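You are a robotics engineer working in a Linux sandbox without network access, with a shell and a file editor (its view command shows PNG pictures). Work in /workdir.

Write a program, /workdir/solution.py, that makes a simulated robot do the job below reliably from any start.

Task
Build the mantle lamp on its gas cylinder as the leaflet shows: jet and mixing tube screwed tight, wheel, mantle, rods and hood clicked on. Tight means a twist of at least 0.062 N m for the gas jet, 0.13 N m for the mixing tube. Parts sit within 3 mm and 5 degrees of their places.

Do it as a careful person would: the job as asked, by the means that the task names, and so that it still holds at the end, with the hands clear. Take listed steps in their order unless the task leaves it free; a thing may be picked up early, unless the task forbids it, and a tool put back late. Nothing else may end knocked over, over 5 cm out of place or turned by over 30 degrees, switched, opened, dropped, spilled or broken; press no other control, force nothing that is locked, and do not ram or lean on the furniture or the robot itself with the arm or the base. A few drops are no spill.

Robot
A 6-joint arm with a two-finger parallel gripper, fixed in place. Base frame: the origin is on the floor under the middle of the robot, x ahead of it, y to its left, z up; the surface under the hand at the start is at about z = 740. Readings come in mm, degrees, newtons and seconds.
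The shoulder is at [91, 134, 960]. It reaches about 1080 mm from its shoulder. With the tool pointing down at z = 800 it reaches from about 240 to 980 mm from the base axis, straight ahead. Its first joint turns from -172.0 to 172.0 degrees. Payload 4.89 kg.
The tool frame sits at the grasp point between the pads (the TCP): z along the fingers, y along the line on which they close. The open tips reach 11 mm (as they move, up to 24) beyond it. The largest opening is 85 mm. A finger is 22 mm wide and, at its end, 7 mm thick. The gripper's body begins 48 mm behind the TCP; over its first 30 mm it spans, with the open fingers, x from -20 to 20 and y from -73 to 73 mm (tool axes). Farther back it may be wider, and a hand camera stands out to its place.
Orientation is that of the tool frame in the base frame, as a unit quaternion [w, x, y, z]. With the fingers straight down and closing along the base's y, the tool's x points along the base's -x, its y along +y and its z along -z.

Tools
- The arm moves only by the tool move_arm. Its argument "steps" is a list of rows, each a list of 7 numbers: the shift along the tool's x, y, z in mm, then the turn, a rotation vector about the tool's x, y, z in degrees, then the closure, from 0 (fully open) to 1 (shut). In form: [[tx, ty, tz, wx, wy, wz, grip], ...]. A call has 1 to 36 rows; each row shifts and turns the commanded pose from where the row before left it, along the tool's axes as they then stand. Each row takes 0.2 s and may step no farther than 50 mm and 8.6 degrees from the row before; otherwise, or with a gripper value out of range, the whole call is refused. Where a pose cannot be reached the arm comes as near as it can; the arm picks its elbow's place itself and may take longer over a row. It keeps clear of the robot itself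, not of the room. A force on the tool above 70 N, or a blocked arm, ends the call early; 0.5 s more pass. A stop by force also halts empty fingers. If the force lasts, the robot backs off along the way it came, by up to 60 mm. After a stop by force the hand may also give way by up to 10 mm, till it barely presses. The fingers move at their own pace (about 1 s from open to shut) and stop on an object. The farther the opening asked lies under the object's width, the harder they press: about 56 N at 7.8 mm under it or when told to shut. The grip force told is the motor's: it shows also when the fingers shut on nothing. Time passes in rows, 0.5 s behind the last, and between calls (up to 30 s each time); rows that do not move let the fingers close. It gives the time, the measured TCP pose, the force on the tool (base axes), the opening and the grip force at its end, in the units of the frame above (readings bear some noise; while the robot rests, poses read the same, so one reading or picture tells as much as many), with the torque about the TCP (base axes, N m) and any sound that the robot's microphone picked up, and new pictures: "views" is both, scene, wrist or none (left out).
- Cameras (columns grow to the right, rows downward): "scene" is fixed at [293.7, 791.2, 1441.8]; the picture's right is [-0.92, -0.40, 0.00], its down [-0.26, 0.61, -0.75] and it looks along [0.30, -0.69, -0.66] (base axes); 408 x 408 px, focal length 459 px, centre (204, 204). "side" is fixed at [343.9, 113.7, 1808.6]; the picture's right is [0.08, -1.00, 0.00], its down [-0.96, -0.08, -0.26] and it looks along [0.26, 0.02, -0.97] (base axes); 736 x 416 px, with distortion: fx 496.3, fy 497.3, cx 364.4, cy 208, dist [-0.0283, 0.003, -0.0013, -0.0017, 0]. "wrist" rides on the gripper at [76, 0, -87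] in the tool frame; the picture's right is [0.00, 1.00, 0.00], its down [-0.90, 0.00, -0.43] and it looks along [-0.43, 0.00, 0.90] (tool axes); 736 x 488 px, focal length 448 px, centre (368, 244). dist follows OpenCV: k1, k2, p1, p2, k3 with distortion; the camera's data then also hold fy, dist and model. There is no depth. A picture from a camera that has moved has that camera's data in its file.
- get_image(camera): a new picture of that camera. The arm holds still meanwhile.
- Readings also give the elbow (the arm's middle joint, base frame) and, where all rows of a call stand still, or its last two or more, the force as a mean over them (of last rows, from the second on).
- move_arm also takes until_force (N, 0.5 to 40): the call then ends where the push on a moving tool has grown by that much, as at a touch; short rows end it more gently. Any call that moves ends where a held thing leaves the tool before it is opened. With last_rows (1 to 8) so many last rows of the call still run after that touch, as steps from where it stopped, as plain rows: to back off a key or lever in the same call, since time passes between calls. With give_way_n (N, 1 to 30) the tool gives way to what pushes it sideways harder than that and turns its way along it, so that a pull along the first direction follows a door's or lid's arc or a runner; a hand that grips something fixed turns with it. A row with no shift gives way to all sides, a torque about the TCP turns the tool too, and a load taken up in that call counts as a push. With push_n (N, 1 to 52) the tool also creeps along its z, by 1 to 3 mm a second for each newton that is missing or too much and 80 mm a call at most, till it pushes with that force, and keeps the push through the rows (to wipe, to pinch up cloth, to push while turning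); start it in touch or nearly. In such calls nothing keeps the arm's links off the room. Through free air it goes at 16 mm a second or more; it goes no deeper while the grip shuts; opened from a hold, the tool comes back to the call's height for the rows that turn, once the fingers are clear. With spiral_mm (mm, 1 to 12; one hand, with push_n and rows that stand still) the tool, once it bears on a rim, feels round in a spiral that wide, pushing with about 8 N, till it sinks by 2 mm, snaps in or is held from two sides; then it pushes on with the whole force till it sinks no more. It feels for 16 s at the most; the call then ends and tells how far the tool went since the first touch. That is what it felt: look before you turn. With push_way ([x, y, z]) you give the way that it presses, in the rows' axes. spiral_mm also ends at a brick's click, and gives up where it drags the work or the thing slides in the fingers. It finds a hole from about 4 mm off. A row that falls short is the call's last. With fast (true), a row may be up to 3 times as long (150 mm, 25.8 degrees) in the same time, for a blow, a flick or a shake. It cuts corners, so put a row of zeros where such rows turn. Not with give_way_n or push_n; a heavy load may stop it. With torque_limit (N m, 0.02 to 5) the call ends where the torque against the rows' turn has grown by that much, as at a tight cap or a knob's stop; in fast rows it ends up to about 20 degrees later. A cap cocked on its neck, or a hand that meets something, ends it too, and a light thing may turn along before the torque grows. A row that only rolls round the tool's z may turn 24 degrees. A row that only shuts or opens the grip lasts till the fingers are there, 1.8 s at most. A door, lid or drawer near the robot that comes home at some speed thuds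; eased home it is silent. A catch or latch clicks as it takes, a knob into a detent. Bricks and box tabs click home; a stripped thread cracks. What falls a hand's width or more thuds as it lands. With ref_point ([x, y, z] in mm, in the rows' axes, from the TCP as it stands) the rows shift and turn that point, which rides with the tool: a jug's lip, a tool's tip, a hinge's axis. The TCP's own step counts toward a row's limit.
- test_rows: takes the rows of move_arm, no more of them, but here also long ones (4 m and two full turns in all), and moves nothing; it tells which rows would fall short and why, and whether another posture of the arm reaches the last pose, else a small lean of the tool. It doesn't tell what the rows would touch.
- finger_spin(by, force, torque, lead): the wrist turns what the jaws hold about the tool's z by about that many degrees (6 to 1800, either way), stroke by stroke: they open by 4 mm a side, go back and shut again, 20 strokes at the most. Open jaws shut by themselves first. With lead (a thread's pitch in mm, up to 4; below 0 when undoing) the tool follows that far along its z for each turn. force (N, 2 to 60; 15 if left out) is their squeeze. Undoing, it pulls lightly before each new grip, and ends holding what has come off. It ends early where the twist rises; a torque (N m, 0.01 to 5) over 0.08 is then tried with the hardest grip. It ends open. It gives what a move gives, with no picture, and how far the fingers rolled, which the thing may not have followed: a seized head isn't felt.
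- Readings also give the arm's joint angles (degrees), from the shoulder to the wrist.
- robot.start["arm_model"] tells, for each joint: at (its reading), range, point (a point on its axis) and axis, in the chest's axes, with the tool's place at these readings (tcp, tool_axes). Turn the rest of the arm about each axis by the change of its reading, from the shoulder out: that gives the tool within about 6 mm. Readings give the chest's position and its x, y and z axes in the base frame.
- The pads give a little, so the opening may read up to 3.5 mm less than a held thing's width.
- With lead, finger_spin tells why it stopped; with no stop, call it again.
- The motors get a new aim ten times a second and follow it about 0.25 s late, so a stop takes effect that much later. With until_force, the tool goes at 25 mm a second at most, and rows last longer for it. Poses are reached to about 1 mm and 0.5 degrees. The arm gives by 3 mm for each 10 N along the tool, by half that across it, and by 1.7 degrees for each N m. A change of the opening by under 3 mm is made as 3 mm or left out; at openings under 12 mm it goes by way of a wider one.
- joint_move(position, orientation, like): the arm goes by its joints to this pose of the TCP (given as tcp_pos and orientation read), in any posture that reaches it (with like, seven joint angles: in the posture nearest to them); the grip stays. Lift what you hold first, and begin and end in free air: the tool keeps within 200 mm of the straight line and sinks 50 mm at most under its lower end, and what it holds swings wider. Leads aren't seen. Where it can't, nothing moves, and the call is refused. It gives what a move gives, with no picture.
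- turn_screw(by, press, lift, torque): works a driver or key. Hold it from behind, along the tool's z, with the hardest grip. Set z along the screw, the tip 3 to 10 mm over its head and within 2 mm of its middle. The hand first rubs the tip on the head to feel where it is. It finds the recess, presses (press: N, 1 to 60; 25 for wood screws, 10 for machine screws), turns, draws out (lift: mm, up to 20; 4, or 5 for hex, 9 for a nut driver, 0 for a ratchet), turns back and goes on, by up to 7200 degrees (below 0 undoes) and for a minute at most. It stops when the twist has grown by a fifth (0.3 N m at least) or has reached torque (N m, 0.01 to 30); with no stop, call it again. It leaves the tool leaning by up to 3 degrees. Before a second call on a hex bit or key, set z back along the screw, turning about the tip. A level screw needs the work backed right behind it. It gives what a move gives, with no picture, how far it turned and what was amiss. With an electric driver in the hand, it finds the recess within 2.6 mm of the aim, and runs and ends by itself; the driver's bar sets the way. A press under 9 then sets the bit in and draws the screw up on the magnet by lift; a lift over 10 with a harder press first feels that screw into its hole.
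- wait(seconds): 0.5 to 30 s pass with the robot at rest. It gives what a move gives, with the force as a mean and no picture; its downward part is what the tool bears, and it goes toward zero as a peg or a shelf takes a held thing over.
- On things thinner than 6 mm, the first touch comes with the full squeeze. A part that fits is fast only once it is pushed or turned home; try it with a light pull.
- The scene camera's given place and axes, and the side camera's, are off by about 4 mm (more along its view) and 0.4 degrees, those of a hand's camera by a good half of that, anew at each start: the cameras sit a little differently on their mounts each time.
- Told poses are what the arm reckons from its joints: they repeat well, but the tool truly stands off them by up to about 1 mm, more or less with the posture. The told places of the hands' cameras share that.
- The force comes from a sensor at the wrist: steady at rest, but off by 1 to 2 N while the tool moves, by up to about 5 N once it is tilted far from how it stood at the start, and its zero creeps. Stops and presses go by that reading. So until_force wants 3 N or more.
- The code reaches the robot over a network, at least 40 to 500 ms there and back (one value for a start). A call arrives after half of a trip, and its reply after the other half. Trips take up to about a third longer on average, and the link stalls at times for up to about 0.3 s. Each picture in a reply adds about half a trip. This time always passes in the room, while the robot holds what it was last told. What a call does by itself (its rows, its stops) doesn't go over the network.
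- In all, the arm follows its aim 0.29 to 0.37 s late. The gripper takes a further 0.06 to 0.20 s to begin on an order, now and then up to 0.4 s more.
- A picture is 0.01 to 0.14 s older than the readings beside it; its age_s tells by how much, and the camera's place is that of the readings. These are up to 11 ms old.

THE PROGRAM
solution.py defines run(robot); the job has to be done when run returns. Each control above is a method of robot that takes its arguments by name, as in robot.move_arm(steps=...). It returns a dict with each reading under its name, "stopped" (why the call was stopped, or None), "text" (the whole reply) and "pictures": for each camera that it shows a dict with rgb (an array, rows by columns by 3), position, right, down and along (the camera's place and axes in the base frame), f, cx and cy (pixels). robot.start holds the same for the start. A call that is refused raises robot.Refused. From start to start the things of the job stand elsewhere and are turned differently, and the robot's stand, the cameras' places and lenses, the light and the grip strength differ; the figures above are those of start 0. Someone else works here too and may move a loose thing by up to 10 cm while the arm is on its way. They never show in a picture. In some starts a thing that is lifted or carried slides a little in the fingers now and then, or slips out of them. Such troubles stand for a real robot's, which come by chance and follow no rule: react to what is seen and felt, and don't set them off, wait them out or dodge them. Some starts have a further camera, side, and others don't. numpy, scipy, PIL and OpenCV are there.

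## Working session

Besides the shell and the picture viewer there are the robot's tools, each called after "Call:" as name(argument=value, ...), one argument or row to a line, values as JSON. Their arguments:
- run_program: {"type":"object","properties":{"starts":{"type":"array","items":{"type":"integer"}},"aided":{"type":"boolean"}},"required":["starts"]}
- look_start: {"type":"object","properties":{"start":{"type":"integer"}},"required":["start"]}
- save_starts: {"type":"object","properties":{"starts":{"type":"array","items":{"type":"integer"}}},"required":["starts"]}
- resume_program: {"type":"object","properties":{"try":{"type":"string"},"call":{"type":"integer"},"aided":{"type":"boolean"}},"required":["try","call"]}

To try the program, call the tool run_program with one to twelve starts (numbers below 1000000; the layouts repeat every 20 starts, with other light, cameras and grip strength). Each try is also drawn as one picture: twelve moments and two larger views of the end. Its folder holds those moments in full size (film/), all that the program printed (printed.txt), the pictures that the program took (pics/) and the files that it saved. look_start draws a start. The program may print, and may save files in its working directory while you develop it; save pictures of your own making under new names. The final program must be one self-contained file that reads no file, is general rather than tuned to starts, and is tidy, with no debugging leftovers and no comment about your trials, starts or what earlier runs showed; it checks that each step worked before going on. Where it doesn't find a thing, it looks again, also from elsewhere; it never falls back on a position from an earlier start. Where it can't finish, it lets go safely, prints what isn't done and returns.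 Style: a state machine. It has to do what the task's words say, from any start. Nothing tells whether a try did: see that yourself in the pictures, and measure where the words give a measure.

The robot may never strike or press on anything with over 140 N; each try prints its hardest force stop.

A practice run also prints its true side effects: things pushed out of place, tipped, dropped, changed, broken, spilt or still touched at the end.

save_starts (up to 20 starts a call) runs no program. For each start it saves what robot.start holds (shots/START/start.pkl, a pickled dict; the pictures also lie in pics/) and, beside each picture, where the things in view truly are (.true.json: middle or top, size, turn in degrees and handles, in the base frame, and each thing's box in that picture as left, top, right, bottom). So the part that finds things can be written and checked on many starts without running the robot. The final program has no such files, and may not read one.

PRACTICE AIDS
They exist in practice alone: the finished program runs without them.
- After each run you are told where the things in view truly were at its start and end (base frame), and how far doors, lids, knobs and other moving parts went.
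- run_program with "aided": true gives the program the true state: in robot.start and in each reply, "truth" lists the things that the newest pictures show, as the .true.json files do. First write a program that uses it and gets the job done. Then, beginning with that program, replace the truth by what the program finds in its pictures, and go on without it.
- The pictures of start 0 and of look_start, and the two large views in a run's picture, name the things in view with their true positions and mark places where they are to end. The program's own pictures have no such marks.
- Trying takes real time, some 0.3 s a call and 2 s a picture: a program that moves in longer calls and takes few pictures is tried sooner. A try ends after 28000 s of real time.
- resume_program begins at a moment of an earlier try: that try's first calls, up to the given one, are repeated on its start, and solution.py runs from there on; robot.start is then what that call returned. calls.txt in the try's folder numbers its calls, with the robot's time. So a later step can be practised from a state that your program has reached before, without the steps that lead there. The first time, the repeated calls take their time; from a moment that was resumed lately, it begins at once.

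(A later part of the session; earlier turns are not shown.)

```bash
cd /workdir && cat src/m4_vision.py src/m5_locate.py
```

```text
# ---------------------------------------------------------------------------------------------
# Seeing: colours, spotting things, fitting their outlines
# ---------------------------------------------------------------------------------------------

GREY_FROM_MAT = (0.22, 0.10)  # log(red / green) and log(blue / green) of grey, beside the green mat


def ramp(x, low, high):
    return np.clip((x - low) / (high - low), 0, 1)


def band(x, a, b, c, d):
    return np.minimum(ramp(x, a, b), ramp(x, d, c))


COLOURS = {
    "green": lambda c: band(c.hue, -195, -180, -135, -120) * ramp(c.vivid, 0.1, 0.16),
    "blue": lambda c: band(c.hue, -270, -255, -210, -195) * ramp(c.vivid, 0.06, 0.2),
    "red": lambda c: band(c.hue, -22, -15, 8, 20) * ramp(c.vivid, 0.55, 0.8),
    "salmon": lambda c: band(c.hue, -41, -33, -9, 0) * band(c.vivid, 0.15, 0.28, 0.75, 0.95),
    "wood": lambda c: band(c.hue, -75, -66, -38, -30) * ramp(c.vivid, 0.1, 0.2),
    "brass": lambda c: band(c.hue, -135, -115, -68, -59) * ramp(c.vivid, 0.28, 0.48),
    "grey": lambda c: ramp(c.vivid, 0.19, 0.12) * ramp(c.light, -1.1, -0.7),
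    "white": lambda c: ramp(c.vivid, 0.19, 0.12) * ramp(c.relief, -0.25, 0.05) * ramp(c.light, -0.7, -0.3),
    "paper": lambda c: ramp(c.vivid, 0.19, 0.12) * ramp(c.light, 0.0, 0.2),
    "black": lambda c: ramp(c.relief, -0.2, -0.65) * ramp(c.vivid, 0.5, 0.35),
    "clear": lambda c: ramp(c.ridge, 0.01, 0.06),
}

Tones = namedtuple("Tones", "hue vivid light relief ridge")

# How a thing shows from above: its colour at a level over the mat, in a ring inside its outline
# and not in a ring outside; the least score for that; a drum (radius, height) that holds it
# however it lies; and the tilts of its axis at which it can rest.
Look = namedtuple("Look", "colour level inside outside least bulk rests")
LOOKS = {
    "cylinder": Look("blue", 60, (40, 70), (100, 115), 0.55, (90, 150), (0,)),
    "hood": Look("blue", 12, (20, 54), (70, 80), 0.7, (65, 42), (0,)),
    "dish": Look("grey", 8, (18, 55), (66, 74), 0.6, (63, 14), (0,)),
    "block": Look("wood", 8, (5, 13), (24, 29), 0.5, (23, 8), (0,)),
    "wheel": Look("red", 16, (0, 11), (24, 32), 0.5, (21, 30), (90, 0)),
    "ring": Look("salmon", 8, (8, 13), (20, 26), 0.5, (18, 10), (0, 90)),
    "tube": Look("brass", 14, (0, 12), (29, 37), 0.55, (29, 44), (98.3, 0, 180)),
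    "jet": Look("brass", 2, (0, 5), (14, 22), 0.5, (13, 12), (90,)),
    "mantle": Look("white", 12, (0, 13), (27, 35), 0.6, (26, 30), (86.7, 0)),
    "sleeve": Look("black", 6, (0, 12), (19, 26), 0.4, (17, 18), (0, 90)),
    "glass": Look("clear", 96, (40, 41), (45, 49), 0.45, (44, 96), (0,)),
}


class Picture:
    """A wrist picture, with the tool's pose and the opening at that moment."""

    def __init__(self, data, tool, opening, mount, mat_colour=None):
        self.axes = np.c_[data["right"], data["down"], data["along"]]
        self.focal = float(data["f"])
        self.centre = vector(data["cx"], data["cy"]) - 0.5
        self.tool, self.opening, self.mount = tool, opening, mount
        self.rgb = cv2.GaussianBlur(np.asarray(data["rgb"], np.float32), (0, 0), 0.6)
        self.size = self.rgb.shape[1::-1]
        self.colours = {}
        coarse = np.log(cv2.resize(self.rgb, None, fx=0.25, fy=0.25, interpolation=cv2.INTER_AREA) + 4)
        mat = (coarse[..., 1] - coarse[..., ::2].max(axis=2) > 0.06) & (coarse[..., 1] > 4)
        self.mat_colour = np.median(coarse[mat], axis=0) if mat.mean() > 0.02 else mat_colour

    @property
    def eye(self):
        return Pose(self.tool.p, self.axes) @ self.mount

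    def pixels(self, points):
        local = self.eye.inner(points)
        return local[..., :2] / np.maximum(local[..., 2:], 5) * self.focal + self.centre

    def ray(self, pixel):
        return self.eye.R @ unit(np.r_[(pixel - self.centre) / self.focal, 1])

    def point_at(self, pixel, height):
        ray = self.ray(pixel)
        return self.eye.p + ray * (height - self.eye.p[2]) / ray[2]

    def paint(self, canvas, solids, value, corner=(0, 0)):
        """Fills the outlines of convex solids."""
        for solid in solids:
            hull = cv2.convexHull(np.clip(self.pixels(solid) - corner, -9000, 9000).astype(np.float32))
            cv2.fillConvexPoly(canvas, np.round(hull * 8).astype(np.int32), value, shift=3)
        return canvas

    @cached_property
    def free(self):
        """1 where neither the fingers nor the picture's border are."""
        signs = np.array(list(itertools.product((-1, 1), repeat=3)))
        fingers = [(self.tool @ pose).outer(signs * (half + 0.7)) for pose, half in finger_boxes(self.opening)]
        mask = np.zeros(self.size[::-1], np.uint8)
        mask[3:-3, 3:-3] = 1
        return self.paint(mask, fingers, 0)

    def is_free(self, pixels):
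        column, row = np.clip(np.round(pixels).astype(int), 0, np.array(self.size) - 1).T
        return self.free[row, column] > 0

    @cached_property
    def tones(self):
        """Hue, vividness and lightness beside the mat's; lightness beside the surroundings; pale lines."""
        if self.mat_colour is None:
            raise Trouble("the mat is not in view")
        red, green, blue = cv2.split(np.log(self.rgb + 4) - self.mat_colour.astype(np.float32))
        u, v = (cv2.GaussianBlur(x - green - grey, (0, 0), 0.7) for x, grey in zip((red, blue), GREY_FROM_MAT))
        light, vivid = (red + green + blue) / 3, np.hypot(u, v)
        small = cv2.resize(np.clip(light * 60 + 128, 0, 255).astype(np.uint8), None, fx=0.5, fy=0.5)
        surroundings = (cv2.resize(cv2.medianBlur(small, 61), self.size).astype(np.float32) - 128) / 60
        pale = cv2.GaussianBlur(0.3 * light - vivid, (0, 0), 0.6)
        ridge = cv2.morphologyEx(pale, cv2.MORPH_TOPHAT, cv2.getStructuringElement(cv2.MORPH_ELLIPSE, (15, 15)))
        return Tones((np.degrees(np.arctan2(v, u)) + 270) % 360 - 270, vivid, light, light - surroundings, ridge)

    def colour(self, name):
        """From 0 to 1, how much each pixel has that colour."""
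        if name not in self.colours:
            self.colours[name] = COLOURS[name](self.tones).astype(np.float32)
        return self.colours[name]

    def from_above(self, image, corner, cells, cell):
        """The image laid onto the level plane that begins at the corner, as rows along y."""
        local = np.c_[self.eye.R[0] * cell, self.eye.R[1] * cell, self.eye.inner(corner)]
        lens = np.array([[self.focal, 0, self.centre[0]], [0, self.focal, self.centre[1]], [0, 0, 1]])
        return cv2.warpPerspective(image, lens @ local, cells, flags=cv2.INTER_LINEAR | cv2.WARP_INVERSE_MAP)


def annulus(radii, cell):
    count = math.ceil(radii[1] / cell)
    radius = np.hypot(*np.mgrid[-count:count + 1, -count:count + 1]) * cell
    weights = band(radius, radii[0] - cell, radii[0], radii[1], radii[1] + cell).astype(np.float32)
    return weights / weights.sum()


def spot(picture, kind, level, around, reach, known=()):
    """Where a thing of that kind shows best within reach of a point: (score, point).

    The score tells how much more of its colour lies inside its outline than just outside.
    The known things are left out of the picture.
    """
    look = LOOKS[kind]
    cell = 2.5 if look.inside[1] > 50 else 1.25
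    margin = np.asarray(reach, float) * (1, 1) + look.outside[1]
    corner, cells = np.r_[around[:2] - margin, level + look.level], tuple(int(n) for n in 2 * margin / cell)
    free = picture.free.astype(np.float32)
    for thing in known:
        picture.paint(free, [thing.pose.outer(s + 2 * np.sign(s - s.mean(axis=0))) for s in thing.shape.solids], 0)
    seen = picture.from_above(free, corner, cells, cell)
    colour = picture.from_above(picture.colour(look.colour) * free, corner, cells, cell)
    (inner, inner_seen), (outer, outer_seen) = (
        [cv2.filter2D(image, -1, annulus(radii, cell), borderType=cv2.BORDER_CONSTANT) for image in (colour, seen)]
        for radii in (look.inside, look.outside))
    score = (inner / np.maximum(inner_seen, 0.1) - outer / np.maximum(outer_seen, 0.1))
    score *= ramp(inner_seen, 0.4, 0.9) * ramp(outer_seen, 0.25, 0.6)
    border = int(look.outside[1] / cell)
    score = cv2.GaussianBlur(score, (0, 0), 1)[border:-border, border:-border]
    row, column = np.unravel_index(score.argmax(), score.shape)
    _, labels = cv2.connectedComponents((score >= score.max() - 0.1 * abs(score.max())).astype(np.uint8))
    row, column = np.argwhere(labels == labels[row, column]).mean(axis=0)
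    return float(score.max()), corner + cell * vector(column + border, row + border, 0)


def outline(picture, shape, pose, screens=()):
    """The visible points of a shape's outline and marks, and their normals in the picture."""
    eye = picture.eye.p
    points, normals, own = [], [], []
    for index, loop in enumerate(shape.solids + shape.marks):
        loop = pose.outer(loop)
        pixels = picture.pixels(loop).astype(np.float32)
        order = cv2.convexHull(pixels, returnPoints=False)[:, 0]
        loop, pixels = loop[order], pixels[order]
        sides = np.roll(pixels, -1, axis=0) - pixels
        sizes = np.maximum(np.linalg.norm(sides, axis=1), 1e-6)
        ends = np.cumsum(sizes)
        along = np.arange(0.5, ends[-1], max(2.0, ends[-1] / 220))
        side = np.searchsorted(ends, along)
        share = 1 - (ends[side] - along) / sizes[side]
        points.append(loop[side] + share[:, None] * (np.roll(loop, -1, axis=0) - loop)[side])
        normals.append(np.c_[sides[side, 1], -sides[side, 0]] / sizes[side, None])
        own.append(np.full(len(side), index < len(shape.solids)))
    points, normals, own = map(np.concatenate, (points, normals, own))
    visible = picture.is_free(picture.pixels(points))
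    if len(shape.solids) > 1:
        visible[visible & own] = ~shape.hides(pose.inner(eye), pose.inner(points[visible & own]))
    for other in screens:
        if distance_to_segment(other.middle[None], eye, points.mean(axis=0))[0] < other.radius + length(shape.half):
            visible[visible] = ~other.shape.hides(other.pose.inner(eye), other.pose.inner(points[visible]))
    return points[visible], normals[visible]


def nearest_edges(picture, pixels, normals, reach):
    """How far along each normal the clearest near edge lies, and how clearly."""
    steps = np.arange(-reach - 1, reach + 1.01, 0.5)
    across = np.c_[-normals[:, 1], normals[:, 0]]
    profile = 0
    for side in (-1, 0, 1):
        at = ((pixels + side * across)[:, None] + normals[:, None] * steps[:, None]).astype(np.float32)
        profile = profile + cv2.remap(picture.rgb, at[..., 0], at[..., 1], cv2.INTER_CUBIC) / 3
    change = profile[:, 2:] - profile[:, :-2]
    grey = change.mean(axis=2)
    strength = np.sqrt(4 * ((change - grey[..., None]) ** 2).sum(axis=2) + 0.7 * grey ** 2)
    steps = steps[1:-1]
    peak = (strength[:, 1:-1] >= strength[:, :-2]) & (strength[:, 1:-1] >= strength[:, 2:])
    merit = (strength * np.exp(-0.5 * (steps / (1.2 * reach)) ** 2))[:, 1:-1] * peak
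    best, rows = merit.argmax(axis=1) + 1, np.arange(len(pixels))
    before, top, after = (strength[rows, best + k] for k in (-1, 0, 1))
    offsets = steps[best] + 0.25 * (before - after) / np.minimum(before - 2 * top + after, -1e-6)
    return np.clip(offsets, -reach, reach), ramp(top, 2, 12) * peak.any(axis=1)


def colour_borders(image, pixels, normals, reach):
    """How far along each normal a colour ends, and how clearly."""
    steps = np.arange(-reach - 3, reach + 3.01)
    at = (pixels[:, None] + normals[:, None] * steps[:, None]).astype(np.float32)
    total = np.cumsum(cv2.remap(image, at[..., 0], at[..., 1], cv2.INTER_LINEAR) - 0.5, axis=1)
    best, rows = total[:, 3:-3].argmax(axis=1) + 3, np.arange(len(pixels))
    drop = (2 * total[rows, best] - total[rows, best - 3] - total[rows, best + 3]) / 3
    return steps[best] + 0.5, ramp(drop, 0.1, 0.6)


Fit = namedtuple("Fit", "pose score spread")


def fit(pictures, shape, start, slack, screens=(), reaches=(7, 5, 3, 2, 2), colour=None, calibrate=False):
    """Moves a shape until its outline lies on the edges in the pictures, or on a colour's border.

    slack tells how far it may shift along and turn about the base axes. With calibrate, the
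    camera's mount is corrected too. The score is the share of the outline that found an edge,
    the spread how well the shape's place is determined.
    """
    pose, moved = start, np.zeros(12)
    stiffness = 1 / np.r_[slack, [6, 6, 6, 1, 1, 1] if calibrate else [1e-6] * 6] ** 2
    score, spread = 0.0, math.inf
    for reach in reaches:
        pivot = pose.outer(shape.middle)
        slopes, offsets, clarities = [], [], []
        for picture in pictures:
            points, normals = outline(picture, shape, pose, screens)
            if len(points) < 5:
                continue
            if colour:
                offset, clarity = colour_borders(picture.colour(colour), picture.pixels(points), normals, reach)
            else:
                offset, clarity = nearest_edges(picture, picture.pixels(points), normals, reach)
            local = picture.eye.inner(points)
            pull = np.c_[normals, -(normals * local[:, :2]).sum(axis=1) / local[:, 2]] * picture.focal / local[:, 2:]
            outer = pull @ picture.eye.R.T
            slopes.append(np.c_[outer, np.radians(np.cross(points - pivot, outer)), -pull, np.radians(np.cross(pull, local))])
            offsets.append(offset)
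            clarities.append(clarity)
        if not slopes:
            return Fit(start, 0.0, math.inf)
        slope, offset, trust = map(np.concatenate, (slopes, offsets, clarities))
        step = np.zeros(12)
        for scale in (reach, reach / 2, reach / 4, reach / 4):
            weights = trust / (1 + ((offset - slope @ step) / scale) ** 2)
            normal = slope.T @ (slope * weights[:, None]) + np.diag(stiffness)
            step = np.linalg.solve(normal, slope.T @ (weights * offset) - stiffness * moved)
        moved += step
        pose = pose.turned(turn(step[3:6]), pivot).shifted(step[:3])
        score = float(np.mean(np.sqrt(trust) * ramp(np.abs(offset - slope @ step), 3.5 if colour else 1.4, 0.5)))
        spread = math.sqrt(np.trace(np.linalg.inv(normal)[:3, :3]))
        if calibrate:
            mount = pictures[0].mount
            mount.p, mount.R = mount.p + mount.R @ step[6:9], mount.R @ turn(step[9:])
    return Fit(pose, score, spread)


# ---------------------------------------------------------------------------------------------
# Seeing: from pictures to poses
# ---------------------------------------------------------------------------------------------

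LEVEL = (1e-3, 1e-3)  # slack of a thing that cannot lean


def patches(pictures, colour, level, around, reach, keep=None, cell=2.0):
    """The patches of a colour on a level plane, the largest first, each as points on its rim."""
    corner, cells = np.r_[around[:2] - reach, level], (int(2 * reach / cell),) * 2
    seen = sum(p.from_above(p.free.astype(np.float32), corner, cells, cell) for p in pictures)
    shown = sum(p.from_above(p.colour(colour) * p.free, corner, cells, cell) for p in pictures)
    mask = shown > 0.6 * np.maximum(seen, 0.5)
    if keep:
        mask[rows, columns] = keep(corner + cell * np.c_[columns, rows, 0 * rows])
    mask = cv2.morphologyEx(mask.astype(np.uint8), cv2.MORPH_OPEN, np.ones((4, 4), np.uint8))
    rims = sorted(cv2.findContours(mask, cv2.RETR_EXTERNAL, cv2.CHAIN_APPROX_SIMPLE)[0], key=cv2.contourArea)
    return [(corner[:2] + cell * rim[:, 0]).astype(np.float32) for rim in reversed(rims)]


def oblong(rim, level, facing):
    """The pose of the box around a rim, y along its long side and x roughly as facing; and its size."""
    middle, size, yaw = cv2.minAreaRect(rim)
    across = heading(yaw + (90 if size[0] > size[1] else 0))
    return Pose((*middle, level), turn(bearing(across * np.sign(across @ facing)) * Z)), np.sort(size)


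def locate_board(pictures, lamp):
    rims = [rim for rim in patches(pictures, "green", lamp.p[2], lamp.p, 560) if cv2.contourArea(rim) > 3000]
    if not rims:
        raise Trouble("the mat was not found")
    pose, size = oblong(np.concatenate(rims), lamp.p[2], lamp.R[:, 0])
    found = fit(pictures, SHAPES["mat"], pose, (20, 20, 1e-3, *LEVEL, 3), reaches=(12, 7, 4), colour="green")
    if np.abs(size - 2 * BOARD.half[:2]).max() > 40 or found.score < 0.25:
        raise Trouble("the board was not seen as a whole")
    return found.pose


def locate_rack(pictures, board):
    shape = SHAPES["rack"]

    def on_board(points):
        return distance_to_box(board.inner(points)[:, :2], BOARD.half[:2]) < -15

    for rim in patches(pictures, "wood", board.p[2] + shape.height, board.p, 420, on_board):
        pose, size = oblong(rim, board.p[2], board.R[:, 0])
        if np.abs(size - 2 * shape.half[:2]).max() < 25:
            return fit(pictures, shape, pose, (10, 10, 1e-3, *LEVEL, 5), reaches=(10, 6, 4, 2)).pose
    raise Trouble("the rack of the rods was not found")


def locate_leaflet(pictures, board):
    """The leaflet leans away from the board, so the near side of its white patch is its foot."""
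    def off_board(points):
        return board.inner(points)[:, 0] > BOARD.half[0]

    table = board.p[2] - BOARD.height
    rims = patches(pictures, "paper", table, board.p, 620, off_board)
    if not rims or cv2.contourArea(rims[0]) < 8000:
        return None
    hull = cv2.approxPolyDP(cv2.convexHull(rims[0]), 5, True)[:, 0]
    hull = board.inner(np.c_[hull, np.full(len(hull), table)])
    sides = [(a, b) for a, b in zip(hull, np.roll(hull, -1, axis=0)) if a[1] - b[1] > 2 * abs(a[0] - b[0])]
    if not sides:
        return None
    a, b = max(sides, key=lambda side: side[0][1] - side[1][1])
    return board @ Pose((a + b) / 2, turn((bearing(a - b) - 90) * Z))


def masking_things(bench, name):
    """The known things that could be taken for this one."""
    return [thing for other, thing in bench.things.items() if other not in (name, "glass")
            and (thing.radius > 55 or other in LOOKS and LOOKS[other].colour == LOOKS[name].colour)]


def sightings(pictures, bench, name, around, reach):
    """(score, point, picture) for each picture that shows the thing, the best first."""
    known = masking_things(bench, name)
    found = [(*spot(picture, name, bench.board.p[2], around, reach, known), picture) for picture in pictures]
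    return sorted((f for f in found if f[0] >= LOOKS[name].least), key=lambda f: -f[0])


def meeting_point(found):
    """Where the lines of sight to a thing meet."""
    normal, target = 0.01 * np.eye(3), 0.01 * found[0][1]
    for _, point, picture in found:
        if length(point - found[0][1]) < 30:
            sight = unit(point - picture.eye.p)
            across = np.eye(3) - np.outer(sight, sight)
            normal, target = normal + across, target + across @ point
    return np.linalg.solve(normal, target)


def resting(shape, point, ground, rotation):
    """The pose of a shape that rests on level ground, with its middle over the point."""
    lowest = ((shape.corners - shape.middle) @ rotation.T)[:, 2].min()
    return Pose(vector(*point[:2], ground - lowest) - rotation @ shape.middle, rotation)


RESTING_SLACK = (15, 15, 0.3, *LEVEL, 40)
FREE_SLACK = (15, 15, 10, 25, 25, 40)


def guesses(bench, name, point):
    """The ways in which a thing may lie there: at rest, or tipped over the board's edge."""
    shape, look = SHAPES[name], LOOKS[name]
    turns = [turn(yaw * Z) @ turn(tilt * Y) for tilt in look.rests
             for yaw in (range(0, 90, 15) if name == "dish" else range(0, 360, 30) if tilt % 180 else (0,))]
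    inside = bench.edge_distance(point)
    grounds = [bench.board.p[2]] * (inside > -6) + [bench.board.p[2] - BOARD.height] * (inside < 0)
    found = [(resting(shape, point, ground, rotation), RESTING_SLACK) for ground in grounds for rotation in turns]
    if -length(shape.half) < inside < 0.5 * length(shape.half) + 4 and name != "glass":
        inward = unit(vector(*(bench.edge_distance(point + step) - inside for step in (X, Y)), 0))
        middle = vector(*point[:2], bench.board.p[2] - 5 + shape.half.min())
        for lean in (12,) if shape.half[0] > 30 else (22, 48):
            for rotation in turns:
                tipped = turn(lean * np.cross(inward, Z)) @ rotation
                found.append((Pose(middle - tipped @ shape.middle, tipped), FREE_SLACK))
    return found


Located = namedtuple("Located", "pose score slack")


def locate(pictures, bench, name, around, reach=45):
    """The pose of a loose thing near a point, or None if the pictures don't show it there."""
    found = sightings(pictures, bench, name, around, reach)
    if not found:
        return None
    shape, screens = SHAPES[name], bench.screens(name)
    rough = []
    for pose, slack in guesses(bench, name, meeting_point(found)):
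        if name == "glass":
            rough.append(Located(pose, 0.0, slack))
        else:
            result = fit(pictures, shape, pose, slack, screens, (16, 10, 6, 4), LOOKS[name].colour)
            rough.append(Located(result.pose, result.score + 0.04 * (slack is RESTING_SLACK), slack))
    fine = []
    for guess in sorted(rough, key=lambda guess: -guess.score)[:8]:
        result = fit(pictures, shape, guess.pose, guess.slack, screens, (3, 2, 2) if name == "glass" else (6, 4, 3, 2, 2))
        fine.append((result.score + 0.5 * guess.score, Located(result.pose, result.score, guess.slack)))
    return max(fine, key=lambda entry: entry[0])[1]
```

```bash
cd /workdir && cat dev/off.py dev/collect.py dev/show.py
```

```text
"""Offline helpers: the sources as one namespace, and recorded pictures."""
import glob,time,json,os
from show import *
exec(''.join(open(f).read() for f in sorted(glob.glob('/workdir/src/m*.py'))))
np.set_printoptions(suppress=True,linewidth=200,precision=2)
NAMES={'gas jet':'jet','mixing tube':'tube','lamp mantle':'mantle','air sleeve':'sleeve','spacer ring':'ring','lamp dish':'dish','lamp glass':'glass','lamp hood':'hood','valve wheel':'wheel'}
def qR(q): return Rotation.from_quat([*q[1:],q[0]]).as_matrix()
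def load(s):
    d=data(s); P=d['start']['pictures']['wrist']; A=np.c_[P['right'],P['down'],P['along']]
    mount=Pose((P['position']-np.array(d['start']['tcp_pos']))@A); pics={}; mat=None
    for k,P in d.items():
        if k in('start','truth','L'): continue
        pics[k]=p=Picture(dict(P,rgb=rgb(P)),Pose(P['tcp'],qR(P['ori'])),P['opening'],mount,mat); mat=p.mat_colour
        p.truth={NAMES[t['name']]:t for t in P['truth'] if t['name'] in NAMES}
    return d,pics,mount
def draw(pic,shape,pose,screens=(),size=240,pad=10,im=None):
    px=pic.pixels(pose.outer(shape.corners)); lo=np.maximum(px.min(0)-pad,0).astype(int); hi=np.minimum(px.max(0)+pad,pic.size).astype(int)
    if (hi-lo).min()<3: return np.zeros((size,size,3),np.uint8)
    sc=size/max(hi-lo); im=pic.rgb if im is None else im
    im=cv2.resize(np.clip(im[lo[1]:hi[1],lo[0]:hi[0]],0,255).astype(np.uint8),None,fx=sc,fy=sc,interpolation=cv2.INTER_CUBIC)
    for u in (pic.pixels(outline(pic,shape,pose,screens)[0])-lo+0.5)*sc-0.5: cv2.circle(im,(int(round(u[0])),int(round(u[1]))),0 if size<300 else 1,(255,0,255),-1)
    return im
def loadc(s):
    d,pics,mount=load(s); c=pickle.load(open('/workdir/dev/calib.pkl','rb'))[s]; mount.p,mount.R=c[:2]
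    return d,pics,Pose(*c[2:])
def make_bench(d,pics,lamp):
    b=Bench(Kinematics(d['start'])); sv=[p for k,p in pics.items() if k.startswith('survey')]
    b.put('cylinder',lamp); b.board=locate_board(sv,lamp); b.put('rack',locate_rack(sv,b.board)); leaf=locate_leaflet(sv,b.board)
    if leaf: b.put('leaflet',leaf)
    b.log={}
    for n in list(LOOKS)[1:]:
        f=sightings(sv,b,n,b.board.p,(240,470)); b.log[n]=f
        if f: b.put_roughly(n,f[0][1])
    return b
def cached_bench(s,d,pics,lamp):
    f=f'/workdir/dev/cache/b{s}.pkl'; b=Bench(Kinematics(d['start'])); c=pickle.load(open(f,'rb')); b.board=Pose(*c.pop('board'))
    for n,(p,R) in c.items():
        if n in LOOKS and n!='cylinder': b.put_roughly(n,p)
        else: b.put(n,Pose(p,R))
    return b
import pickle
NAMES={'gas jet':'jet','mixing tube':'tube','lamp mantle':'mantle','air sleeve':'sleeve','spacer ring':'ring','lamp dish':'dish','lamp glass':'glass','lamp hood':'hood','valve wheel':'wheel'}
def stance(yaw,pitch=0): return turn(yaw*Z)@turn(-pitch*Y)@POINTING_DOWN
def run(robot):
    arm=Arm(robot); bench=Bench(arm.kinematics); P=robot.start['pictures']['wrist']
    mount=arm.pose.inverse()@Pose(P['position'],np.c_[P['right'],P['down'],P['along']])
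    print('mount',mount.p.round(2),turn_of(mount.R).round(2))
    shots={'start':{k:v for k,v in robot.start.items()}}; truth={}
    def see(tr):
        rods=0
        for t in tr:
            truth[t['name'] if t['name']!='guard rod' else 'rod %d'%round(t['centre'][1]/10)]=t
    def snap(tag,pose):
        r=bench.route(arm.pose,pose,85)
        if r is None: print('no route',tag); return False
        arm.aim=arm.pose
        if not arm.follow(r+[pose,pose],85,views='wrist'): print('stopped',tag,arm.reply['text'][-200:]); return False
        P=arm.reply['pictures']['wrist']; see(arm.reply['truth'])
        shots[tag]=dict(P,rgb=cv2.imencode('.png',P['rgb'])[1],tcp=arm.reply['tcp_pos'],ori=arm.reply['orientation'],opening=arm.opening,truth=arm.reply['truth'])
        post=arm.kinematics.posture(arm.pose)
        if abs(post.roll-arm.reply['joint angles'][6])>1.5 or length(arm.pose.p-pose.p)>3: print('odd',tag,post.roll,arm.reply['joint angles'],arm.pose.p-pose.p)
        return True
    def vp(target,dist,R,u=0,v=-0.1):
        eye=target-dist*(R@mount.R@unit(vector(u,v,1))); return Pose(eye-R@mount.p,R),eye
    def ok(pose): return bench.gap(pose,85,bench.cloud())>15 and bench.ground_gap(pose,85)>20
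    see(robot.start['truth'])
    snap('over',Pose((480,130,1150),stance(0)))
    L=np.array(truth['gas cylinder']['centre'])+(.5,0,0) if 'gas cylinder' in truth else np.array(min((t['centre'] for n,t in truth.items() if n.startswith('rod')),key=lambda c:c[1]))+(125,-180,0)
    L[2]=751; shots['L']=L
    bench.things['cylinder']=Pose(L)
    bench.things['leaflet']=Pose(L+(170,-90,-11)); bench.things['rack']=Pose(L+(-125,240,0)); bench.things['block']=Pose(L+(-135,-150,0))
    for k in range(4): bench.things['rod %d'%k]=Pose(L+(-125,180+40*k,0))
    def update():
        for n,m in NAMES.items():
            if n in truth: bench.things[m]=Pose(np.array(truth[n]['centre'])-shape_of(m).middle)
    for i,(dx,dy) in enumerate([(-170,-280),(-170,0),(-170,280),(50,280),(50,0),(50,-280)]):
        for pitch in (-14,0,10,20):
            pose,eye=vp(L+(dx,dy,0),400,stance(0,pitch),0,-0.2)
            if ok(pose): snap('survey%d'%i,pose); break
    update()
    for i,(yaw,pitch,d,u,v) in enumerate([(0,0,280,0,-.1),(0,25,170,.3,0),(0,-22,200,-.3,-.2),(80,15,170,0,0),(150,-15,170,.2,0),(60,-10,260,-.4,-.2),(-70,15,170,0,0),(-120,-15,170,-.2,-.2)]):
        for dd in (0,40,80,130):
            pose,eye=vp(L+(-15,0,125),d+dd,stance(yaw,pitch),u,v)
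            if ok(pose): snap('valve%d'%i,pose); break
        else: print('no valve view',i)
    names=sorted([n for n in list(NAMES.values())+['rack'] if n in bench.things],key=lambda n:bench.things[n].p[1])
    for n in names:
        c=middle_of(n,bench.things[n])+(Z*50 if n=='rack' else 0); base=170+1.2*length(shape_of(n).half)
        done=False
        for d in (base,base+50,base+110):
            for yaw,pitch in ((0,0),(45,0),(-45,0),(30,15),(90,0),(-90,0)):
                vs=[vp(c,d,stance(yaw,pitch),u) for u in (-.42,.42)]
                if all(ok(p) and (n=='rack' or bench.is_in_sight(e,n,c)) for p,e in vs):
                    for i,(p,e) in enumerate(vs): snap('%s%d'%(n,i),p)
                    done=True; break
            if done: break
        if not done: print('no view',n)
        if n in('jet','sleeve','mantle','dish','glass','rack'):
            for y2 in (yaw+60,yaw-60,yaw+120,yaw-120):
                p,e=vp(c,base-10,stance(y2),0,0.1)
                if ok(p): snap(n+'2',p); break
    arm.shift(Z*100)
    shots['truth']=truth
    pickle.dump(shots,open('data.pkl','wb')); print(len(shots),arm.reply['time'])
import pickle,cv2,numpy as np,sys,glob
from PIL import Image
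def data(s):
    d=pickle.load(open(sorted(glob.glob(f'/workdir/runs/*_start{s}/data.pkl'))[-1],'rb'))
    L=np.array(d['L'] if 'L' in d else d['truth']['gas cylinder']['centre'],float); d['L']=np.array([round(L[0],-1),round(L[1],-1),751.]); return d
def rgb(P): return cv2.imdecode(P['rgb'],1) if P['rgb'].ndim<3 else P['rgb']
def sheet(ims,out='/workdir/view/a.png',cols=3,sc=1,labels=None):
    ims=[cv2.resize(np.ascontiguousarray(i),None,fx=sc,fy=sc,interpolation=cv2.INTER_AREA if sc<1 else cv2.INTER_CUBIC) for i in ims]
    h=max(i.shape[0] for i in ims); w=max(i.shape[1] for i in ims)
    W=np.zeros((h*((len(ims)+cols-1)//cols),w*cols,3),np.uint8)
    for k,i in enumerate(ims):
        if i.ndim==2: i=np.dstack([i]*3)
        if labels: cv2.putText(i,str(labels[k]),(2,11),0,0.4,(255,255,0),1)
        W[h*(k//cols):h*(k//cols)+i.shape[0],w*(k%cols):w*(k%cols)+i.shape[1]]=i
    Image.fromarray(W).save(out)
```

```bash
cd /workdir/dev && cat v2.py v3.py v4.py v1.py; ls cache; cat lib0.py; cat e5.py e6.py e9.py e10.py e11.py e12.py e13.py
```

```text
from off import *
st={n:[] for n in list(LOOKS)[1:]}
for s in range(20):
    d,pics,lamp=loadc(s); b=make_bench(d,pics,lamp); msg=''
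    for n,f in b.log.items():
        if not f: msg+=' NONE '+n; continue
        sc,p,pic=f[0]
        tr=np.array(pic.truth[n]['centre']) if n in pic.truth else (d['L']+(-140,-135,0) if n=='block' else np.array([v for kk,v in d['truth'].items() if NAMES.get(kk)==n][0]['centre']))
        e=length((p-tr)[:2]); false=max([r[0] for r in f if length((r[1]-tr)[:2])>25]+[0]); st[n].append((sc,e,false))
        if e>9: msg+=f' BAD {n} {sc:.2f} {(p-d["L"])[:2]} vs {(tr-d["L"])[:2]}'
        if false: msg+=f' false {n} '+str([(r[1]-d['L'])[:2].round() for r in f if r[0]==false][0])
    pickle.dump(dict({n:(t.pose.p,t.pose.R) for n,t in b.things.items()},board=(b.board.p,b.board.R)),open(f'cache/b{s}.pkl','wb'))
    f=lambda P:str((P.p-lamp.p)[:2].round(1))+'%.1f'%turn_of(P.R)[2] if P else None
    print(s,f(b.board),f(b.things['rack'].pose),msg)
for n in st:
    a=np.array(st[n]); print(n,'score min/med',a[:,0].min().round(2),np.median(a[:,0]).round(2),'err max',a[:,1].max().round(),'false',np.sort(a[:,2])[-4:])
from off import *
ims=[]
for s,k in ((0,'survey0'),(15,'survey0'),(10,'survey5')):
    d,pics,lamp=loadc(s); p=pics[k]; c=p.tones
    def th(x,w): return x-cv2.morphologyEx(x,cv2.MORPH_OPEN,cv2.getStructuringElement(cv2.MORPH_ELLIPSE,(w,w)))
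    L=cv2.GaussianBlur(c.light,(0,0),0.8); V=cv2.GaussianBlur(c.vivid,(0,0),0.5)
    ims+=[p.rgb.astype(np.uint8),(ramp(th(0.3*L-V,9),0.01,0.08)*255).astype(np.uint8),(ramp(c.vivid,0.3,0)*255).astype(np.uint8)]
sheet(ims,sc=0.7)
from off import *
ims=[];lab=[]
for n,ss,h in (('jet',(0,4,7,5,9,15,6,10),32),('sleeve',(2,18,0,9),42)):
  for s in ss:
    d,pics,lamp=loadc(s)
    for k in range(3):
        p=pics.get(n+str(k),pics[n+'0']); u=p.pixels(np.array(p.truth[n]['centre'])).astype(int)
        c=lambda im:cv2.resize(im[u[1]-h:u[1]+h,u[0]-h:u[0]+h],(168,168),interpolation=cv2.INTER_CUBIC)
        ims.append(c(np.clip(p.rgb*1.2,0,255).astype(np.uint8))); lab.append(s)
        if k==0: ims.append(c((p.colour(LOOKS[n].colour)*255).astype(np.uint8))); lab.append('')
sheet(ims,'../view/b.png',cols=8,labels=lab)
from off import *
out={}
for s in range(20):
    d,pics,mount=load(s); t=time.time(); o=pics['over']
    sc,p=spot(o,'cylinder',751,vector(700,130,0),(350,500))
    L=Pose([p[0],p[1],751]); e0=(L.p-d['L'])[:2]
    f=fit([o,pics['valve0']],SHAPES['cylinder'],L,[30,30,30,1e-3,1e-3,10],reaches=(20,14,8,5,3)); e1=f.pose.p-d['L']; s1=f.score
    vs=[p for k,p in pics.items() if k.startswith('valve')]; m0=mount.p.copy()
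    f=fit(vs,SHAPES['valve'],f.pose,[10,10,10,1e-3,1e-3,5],reaches=(16,12,8,5,3,2,2),calibrate=True)
    print(s,round(sc,2),e0,e1,round(s1,2),'|',f.pose.p-d['L'],turn_of(f.pose.R)[2].round(2),round(f.score,2),mount.p-m0,turn_of(mount.R),round(time.time()-t,1))
    out[s]=(mount.p,mount.R,f.pose.p,f.pose.R)
    if s==6: sheet([draw(v,SHAPES['cylinder'],f.pose,size=380) for v in vs+[o]],cols=4)
pickle.dump(out,open('calib.pkl','wb'))
b0.pkl
b1.pkl
b10.pkl
b11.pkl
b12.pkl
b13.pkl
b14.pkl
b15.pkl
b16.pkl
b17.pkl
b18.pkl
b19.pkl
b2.pkl
b3.pkl
b4.pkl
b5.pkl
b6.pkl
b7.pkl
b8.pkl
b9.pkl
import numpy as np, cv2, pickle, json, math
from scipy.spatial.transform import Rotation as Rot
from PIL import Image

def quat2R(q): return Rot.from_quat([q[1],q[2],q[3],q[0]]).as_matrix()
def R2quat(R):
    q=Rot.from_matrix(R).as_quat(); return [float(q[3]),float(q[0]),float(q[1]),float(q[2])]
def rz(a): return Rot.from_euler('z',a,degrees=True).as_matrix()
def ry(a): return Rot.from_euler('y',a,degrees=True).as_matrix()
def rx(a): return Rot.from_euler('x',a,degrees=True).as_matrix()
DOWN=np.diag([-1.,1.,-1.])
CAM_T=np.array([76.,0,-87.])
V=lambda *a: np.array(a,float)
class Arm:
    def __init__(s,robot):
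        s.r=robot; s.last=robot.start; s.n=0
        s.p=np.array(s.last['tcp_pos'],float); s.R=quat2R(s.last['orientation'])
        s.g=0.0
    def meas(s): return np.array(s.last['tcp_pos'],float),quat2R(s.last['orientation'])
    def sync(s): s.p,s.R=s.meas()
    def rows(s,p,R,g,step=45,ang=8):
        d=p-s.p; rv=Rot.from_matrix(s.R.T@R).as_rotvec()
        n=max(1,int(np.ceil(max(np.linalg.norm(d)/step,np.degrees(np.linalg.norm(rv))/ang))))
        out=[];Rc=s.R
        for i in range(n):
            out.append([*map(float,Rc.T@d/n),*map(float,np.degrees(rv)/n),float(g)])
            Rc=Rc@Rot.from_rotvec(rv/n).as_matrix()
        return out
    def go(s,p,R=None,g=None,step=45,ang=8,views='none',still=0,**k):
        p=np.array(p,float); R=s.R if R is None else R; g=s.g if g is None else g
        rows=s.rows(p,R,g,step,ang)+[[0,0,0,0,0,0,float(g)]]*still
        while rows:
            a,rows=rows[:36],rows[36:]
            s.last=s.r.move_arm(steps=a,views=views if not rows else 'none',**k)
            if s.last['stopped']: break
        s.p,s.R,s.g=p,R,g
        if s.last['stopped']:
            print('STOP',s.last['stopped'].split(';')[0][:110]); s.sync()
        return s.last
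    def show(s,tag=''):
        l=s.last; pm,Rm=s.meas()
        print(tag,'t',l['time'],'p',l['tcp_pos'],'err',np.round(pm-s.p,1),'rerr',np.round(np.degrees(Rot.from_matrix(Rm@s.R.T).as_rotvec()),2),'F',l['wrist_force'],'M',l['moment'],'w',l['gripper_width'],l['grip_force'],'q',l['joint angles'],l['stopped'])
    def pic(s,name=None,cam='wrist'):
        r=s.r.get_image(camera=cam); P=r['pictures'][cam]
        if name: pickle.dump(dict(P,tcp=s.last['tcp_pos'],ori=s.last['orientation'],truth=r.get('truth')),open(name+'.pkl','wb'))
        return P
    def look(s,target,dist,R,name=None):
        along=R@V(-0.4287,0,0.9034)
        s.go(np.array(target)-along*dist-R@CAM_T,R,still=1); s.show(name)
        return s.pic(name)
def find(tr,name):
    return [t for t in tr if t['name']==name]
STD={'stopped','text','time','tcp_pos','orientation','wrist_force','moment','gripper_width','grip_force','joint angles','elbow',"joints allow a turn about the tool's z of",'chest position','chest axes','truth','pictures'}
def tip(w): return math.sqrt(57.15**2-(w/2-5.5)**2)-32.8
def G(w): return float(np.clip(1-w/85,0,1))
class A2(Arm):
    def say(s,tag=''):
        l=s.last
        extra=[x[:150] for x in l['text'].split('\n') if x.split(':')[0] not in STD and not x.startswith(('mean force','stopped in row'))]
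        print(tag,'t',l['time'],'p',l['tcp_pos'],'F',l['wrist_force'],'M',l['moment'],'w',l['gripper_width'],l['grip_force'],*extra)
    def to(s,p,R=None,g=None,fine=True,**k):
        p=np.array(p,float); R=s.R if R is None else R
        r=s.go(p,R,g,**k)
        if fine and not r['stopped']:
            pm,Rm=s.meas()
            s.p,s.R=s.p+0.8*(pm-s.p),Rot.from_rotvec(0.8*Rot.from_matrix(Rm@s.R.T).as_rotvec()).as_matrix()@s.R
            if np.linalg.norm(pm-p)>0.5: s.go(p,R)
        return s.last
    def by(s,d,**k): return s.go(s.p+np.array(d,float),**k)
    def grip(s,w):
        s.g=G(w); s.last=s.r.move_arm(steps=[[0,0,0,0,0,0,s.g]],views='none'); s.say('grip')
    def truth(s,name):
        t=find(s.r.get_image(camera='side')['truth'],name) or find(s.r.get_image(camera='wrist')['truth'],name)
        print('   TRUTH',[(x['name'],x['centre'],x['yaw'],x['tilt']) for x in t]); return t
    def over(s,p,R,w=None,z=1000):
        s.go([s.p[0],s.p[1],max(z,s.p[2])]); s.to([p[0],p[1],z],R,None if w is None else G(w))
OFF=V(-0.9,1.25,0); L=V(690,170,0)+OFF
Z=V(0,0,1)
def frame(axis,theta,up=True):
    a=np.array(axis,float); h=V(a[0],a[1],0); h/=np.linalg.norm(h); t=np.radians(theta)
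    z=-h*np.sin(t)-Z*np.cos(t); x=(-h*np.cos(t)+Z*np.sin(t))*(1 if up else -1)
    return np.c_[x,np.cross(z,x),z]
def axis_of(yaw,tilt): return rz(yaw)@ry(tilt)@Z
def erect(R,ax,yaw=0):
    k=R.T@ax; th=np.degrees(np.arctan2(k[0],-k[2]))
    return rz(yaw)@ry(th)@DOWN
def run(robot):
    a=A2(robot)
    a.over([539,280],DOWN,45,z=900)
    c=V(*a.truth('valve wheel')[0]['centre'])+OFF
    a.to(c+Z*60,DOWN); 
    t=a.truth('valve wheel')[0]; c=V(*t['centre'])+OFF; c[2]=765.4
    a.to(c+Z*40,rz(t['yaw']+90)@DOWN); a.to(c+Z*12); a.say(); a.grip(0); a.pic('w0')
    a.go(a.p+Z*150); a.to(L+V(-110,0,861+12+20),DOWN); a.to(L+V(-97,0,861+12)); a.say(); a.pic('w1'); a.truth('valve wheel')
    for i in range(10):
        a.by([2,0,0]); a.say('push')
        if abs(a.last['wrist_force'][0])>40: break
    a.pic('w2'); a.truth('valve wheel')
    a.by([a.meas()[0][0]-a.p[0],0,0]); a.say()
    a.by([-1,0,0]); a.say('pull')
    a.by([1,0,0]); a.grip(45); a.by([0,0,60]); a.truth('valve wheel')
    t=a.truth('lamp dish')[0]; c=V(*t['centre'])+OFF
    R=rz((t['yaw']+45)%90-45)@DOWN
    a.over(c,R,84,z=960); a.to([c[0],c[1],790]); a.pic('d0'); a.go([c[0],c[1],760],step=5,until_force=4); a.say('touch')
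    a.by([0,0,5.5]); a.grip(0); a.pic('d1'); a.by([0,0,30]); a.say(); a.truth('lamp dish')
    a.over(L,DOWN,z=960); a.pic('d2'); a.to(L+Z*905); a.pic('d3'); a.go(L+Z*885,step=3,until_force=5); a.say('touch'); a.truth('lamp dish')
    a.by([0,0,-2]); a.say(); a.by([0,0,2])
    a.grip(85); a.by([0,0,60]); a.truth('lamp dish'); a.pic('d4')
    t=a.truth('spacer ring')[0]; c=V(*t['centre'])+OFF
    R=rz(0)@DOWN
    a.over(c,R,48,z=960); a.to([c[0],c[1],800]); a.to([c[0],c[1],751+23.5+1.5]); a.grip(0); a.by([0,0,30]); a.pic('r0')
    a.over(L,DOWN,z=960); a.to(L+Z*930); a.pic('r1'); a.go(L+Z*895,step=3,until_force=5); a.say('touch'); a.truth('spacer ring')
    a.grip(42); a.by([0,0,60]); a.truth('spacer ring'); a.pic('r2')
def run(robot):
    a=A2(robot); a.g=G(42)
    c=V(620,305,756)+OFF; h=V(np.cos(np.radians(-9)),np.sin(np.radians(-9)),0)
    R=rz(-9)@DOWN; p=c+h*2
    a.over(p,R,24,z=960); a.truth('gas jet'); a.to([p[0],p[1],800]); a.to([p[0],p[1],751+24.2+1]); a.pic('j0'); a.grip(0); a.by([0,0,20]); a.pic('j1'); a.truth('gas jet')
    S=V(560,-50,0)
    a.over(S,rz(-90)@DOWN,z=960); a.to(S+Z*800); a.go(S+Z*770,step=3,until_force=4); a.say('touch'); a.grip(24); a.by([0,0,40]); t=a.truth('gas jet'); a.pic('j2')
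    R=rx(45)@rz(-90)@DOWN; p=S+V(0,-9.3,776.8)
    a.to(p+Z*40,R); a.pic('j3'); a.to(p); a.say(); a.grip(0); a.by([0,0,30]); a.pic('j4'); a.truth('gas jet')
    a.by([0,0,170]); R2=ry(-45)@DOWN
    inh=R.T@(S+Z*756.3-p)
    a.to(L+Z*960-R2@inh,R2); a.to(L+Z*(901+12+4)-R2@inh); a.say(); a.pic('j5'); a.truth('gas jet')
    a.by([0,0,-12],step=1.5,until_force=4); a.say('touch'); a.pic('j6'); a.truth('gas jet')
    a.by([0,0,-1.5]); a.say(); a.by([0,0,1.2]); a.say()
    a.grip(24); a.pic('j7'); a.truth('gas jet')
    a.go(a.p-R2[:,2]*40); a.to(L+Z*970,DOWN,g=G(20)); a.pic('j8'); a.truth('gas jet')
def run(robot):
    a=A2(robot); a.g=G(18)
    def mz(n=6):
        m=[robot.wait(seconds=0.5)['moment'][2] for i in range(n)]; return round(float(np.mean(m)),3)
    a.by([0,0,70])
    c=V(545.8,142,762.4); ax=axis_of(-105.3,98.3); R=frame(ax,45)
    g=c+ax*9; g[2]=752; p=g-R@V(-11,0,24.2)
    a.over(p,R,36,z=1000); a.truth('mixing tube'); a.to(p+Z*40); a.pic('t0'); a.to(p); a.grip(0); a.by([0,0,30]); a.pic('t1')
    inh=R.T@(c-p); R2=erect(R,ax); print(R2@R.T@ax)
    a.by([0,0,200]); a.to(L+Z*975-R2@inh,R2); a.to(L+Z*(913+22+3)-R2@inh); a.pic('t2'); a.truth('mixing tube')
    a.by([0,0,-28],step=3,until_force=5); a.say('touch'); a.pic('t3'); a.truth('mixing tube')
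    a.grip(36); a.truth('mixing tube'); a.go(a.p-R2[:,2]*50); a.to(L+Z*980,DOWN,g=G(36)); a.pic('t4'); a.truth('mixing tube')
    a.to(L+Z*(899+23.8))
    for i in range(8):
        a.last=robot.finger_spin(by=360,force=15,torque=0.16,lead=1.0); a.say('spin'); print(a.last['stopped']); a.truth('mixing tube')
        if a.last['stopped']: break
    a.sync(); z=mz(); a.grip(0)
    for i in range(10):
        a.go(a.p,a.R@rz(4)); t=find(robot.get_image(camera='wrist')['truth'],'mixing tube')[0]
        m=mz(3)-z; print(i,a.last['joint angles'][-1],round(m,3),t['yaw'],a.last.get('heard'))
        if m>0.35: break
    a.grip(36); a.by([0,0,70]); a.pic('t5')
def run(robot):
    a=A2(robot); a.g=G(36)
    c=V(620,11.3,757.5)+OFF
    a.over(c,DOWN,40,z=990); a.to([c[0],c[1],810]); a.pic('s0'); a.to([c[0],c[1],751+24+2]); a.grip(21); a.by([0,0,30]); a.pic('s1')
    a.over(L,DOWN,z=1000); a.to(L+Z*(934+26+3)); a.pic('s2'); a.by([0,0,-40],step=3,until_force=5); a.say('touch'); a.truth('air sleeve')
    a.grip(38); a.by([0,0,60]); a.truth('air sleeve'); a.pic('s3')
    c=V(504.3,-123,764.8)+OFF; ax=axis_of(5.6,86.6); R=frame(ax,42)
    g=c+ax*(3-21.7); g[2]=752.5; p=g-R@V(-11,0,23.9)
    a.over(p,R,42,z=1000); a.to(p+Z*50); a.pic('m0'); a.to(p); a.grip(0); a.by([0,0,30]); a.pic('m1'); a.truth('lamp mantle')
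    inh=R.T@(c-p); R2=erect(R,ax)
    a.by([0,0,230]); a.to(L+Z*1000-R2@inh,R2); a.to(L+Z*(934+21.7+3)-R2@inh); a.pic('m2'); a.truth('lamp mantle')
    a.by([0,0,-16],step=2,until_force=4); a.say('touch'); a.truth('lamp mantle')
    for i in range(8):
        a.by([0,0,-1.5]); a.say('push')
        if a.last.get('heard') or a.last['wrist_force'][2]>30: break
    a.pic('m3'); a.truth('lamp mantle'); a.sync()
    a.grip(44); a.go(a.p-R2[:,2]*60); a.truth('lamp mantle'); a.pic('m4')
def run(robot):
    a=A2(robot); a.g=G(44)
    a.by([0,0,80])
    for k,(ang,yaw) in enumerate(((44,44),(-46,-46),(134,-46),(-136,44))):
        c=V(565,350+40*k,0)+OFF+V(-0.3,0.3,0)
        a.over(c,DOWN,20,z=1040 if k else 1000); a.to(c+Z*890)
        if k==0: a.pic('r0')
        a.to(c+Z*(847-30+24.2)); a.grip(0); a.by([0,0,40]); 
        if k==0: a.pic('r1')
        s=L+rz(ang)@V(51,0,0); R=rz(yaw)@DOWN
        a.over(s,R,z=1090); a.to(s+Z*(887+90.2+3))
        if k==0: a.pic('r2')
        a.by([0,0,-16],step=2,until_force=4); a.say('touch')
        for i in range(8):
            a.by([0,0,-2]); 
            if a.last.get('heard') or a.last['wrist_force'][2]>35: break
        a.say('push'); a.sync(); a.by([0,0,2]); a.say('pull'); a.by([0,0,-2]); a.grip(20); a.by([0,0,50])
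    a.truth('guard rod'); a.pic('r3')
    c=V(712.4,23,0)+OFF; p=c+V(0,-40.3,0)
    a.over(p,DOWN,18,z=1040); a.to(p+Z*890); a.pic('g0'); a.to(p+Z*(847-24+24)); a.grip(0); a.by([0,0,30]); a.say(); a.pic('g1'); a.truth('lamp glass')
    s=L+V(0,-40.3,0); a.over(s,DOWN,z=1090); a.to(s+Z*(887+96+4)); a.truth('lamp glass'); a.pic('g2')
    a.by([0,0,-18],step=2,until_force=4); a.say('touch'); a.grip(16); a.by([0,0,60]); a.truth('lamp glass')
    ax=axis_of(-90,12.7); c=V(646,-228,767.2)+OFF; R=rx(12.7)@DOWN; p=c+ax*(4+24)
    a.over(p,R,36,z=1040); a.to(p+ax*50); a.pic('h0'); a.to(p); a.grip(0); a.by([0,0,40]); a.pic('h1'); a.truth('lamp hood')
    a.by([0,0,280]); a.to([480,380,1150],DOWN); a.go([480,420,1250],rx(100)@DOWN); a.say(); a.pic('h2','scene')
    a.go([480,380,1150],DOWN); a.to(L+Z*1070); a.to(L+Z*(973+48+4)); a.pic('h3'); a.truth('lamp hood')
    a.by([0,0,-20],step=2,until_force=4); a.say('touch'); a.truth('lamp hood')
    for i in range(8):
        a.by([0,0,-2]); a.say('push')
        if a.last.get('heard') or a.last['wrist_force'][2]>40: break
    a.truth('lamp hood')
def run(robot):
    a=A2(robot); a.g=1.0
    a.by([0,0,35]); a.sync(); t=a.truth('lamp hood')
    a.to(L+Z*1030,DOWN); a.to(L+Z*1030,DOWN); a.say(); t=a.truth('lamp hood'); a.pic('h3')
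    a.by([0,0,-25],step=2,until_force=4); a.say('touch'); a.truth('lamp hood')
    for i in range(8):
        a.by([0,0,-2]); a.say('push')
        if a.last.get('heard') or a.last['wrist_force'][2]>40: break
    a.sync(); a.by([0,0,2]); a.say('pull'); a.by([0,0,-2]); a.grip(36); a.by([0,0,60])
    a.truth('lamp hood'); a.pic('h4')
def run(robot):
    a=A2(robot); a.g=1.0
    a.sync()
    a.by([0,0,-1]); a.say('start')
    for i in range(12):
        a.by([0,0,-2]); a.say('push')
        if a.last.get('heard') or a.last['wrist_force'][2]>50: break
    a.truth('lamp hood')
    p,_=a.meas()
    a.go(p); a.say('unload')
    for i in range(3):
        a.by([0,0,1.5]); a.say('pull')
    a.truth('lamp hood')
```

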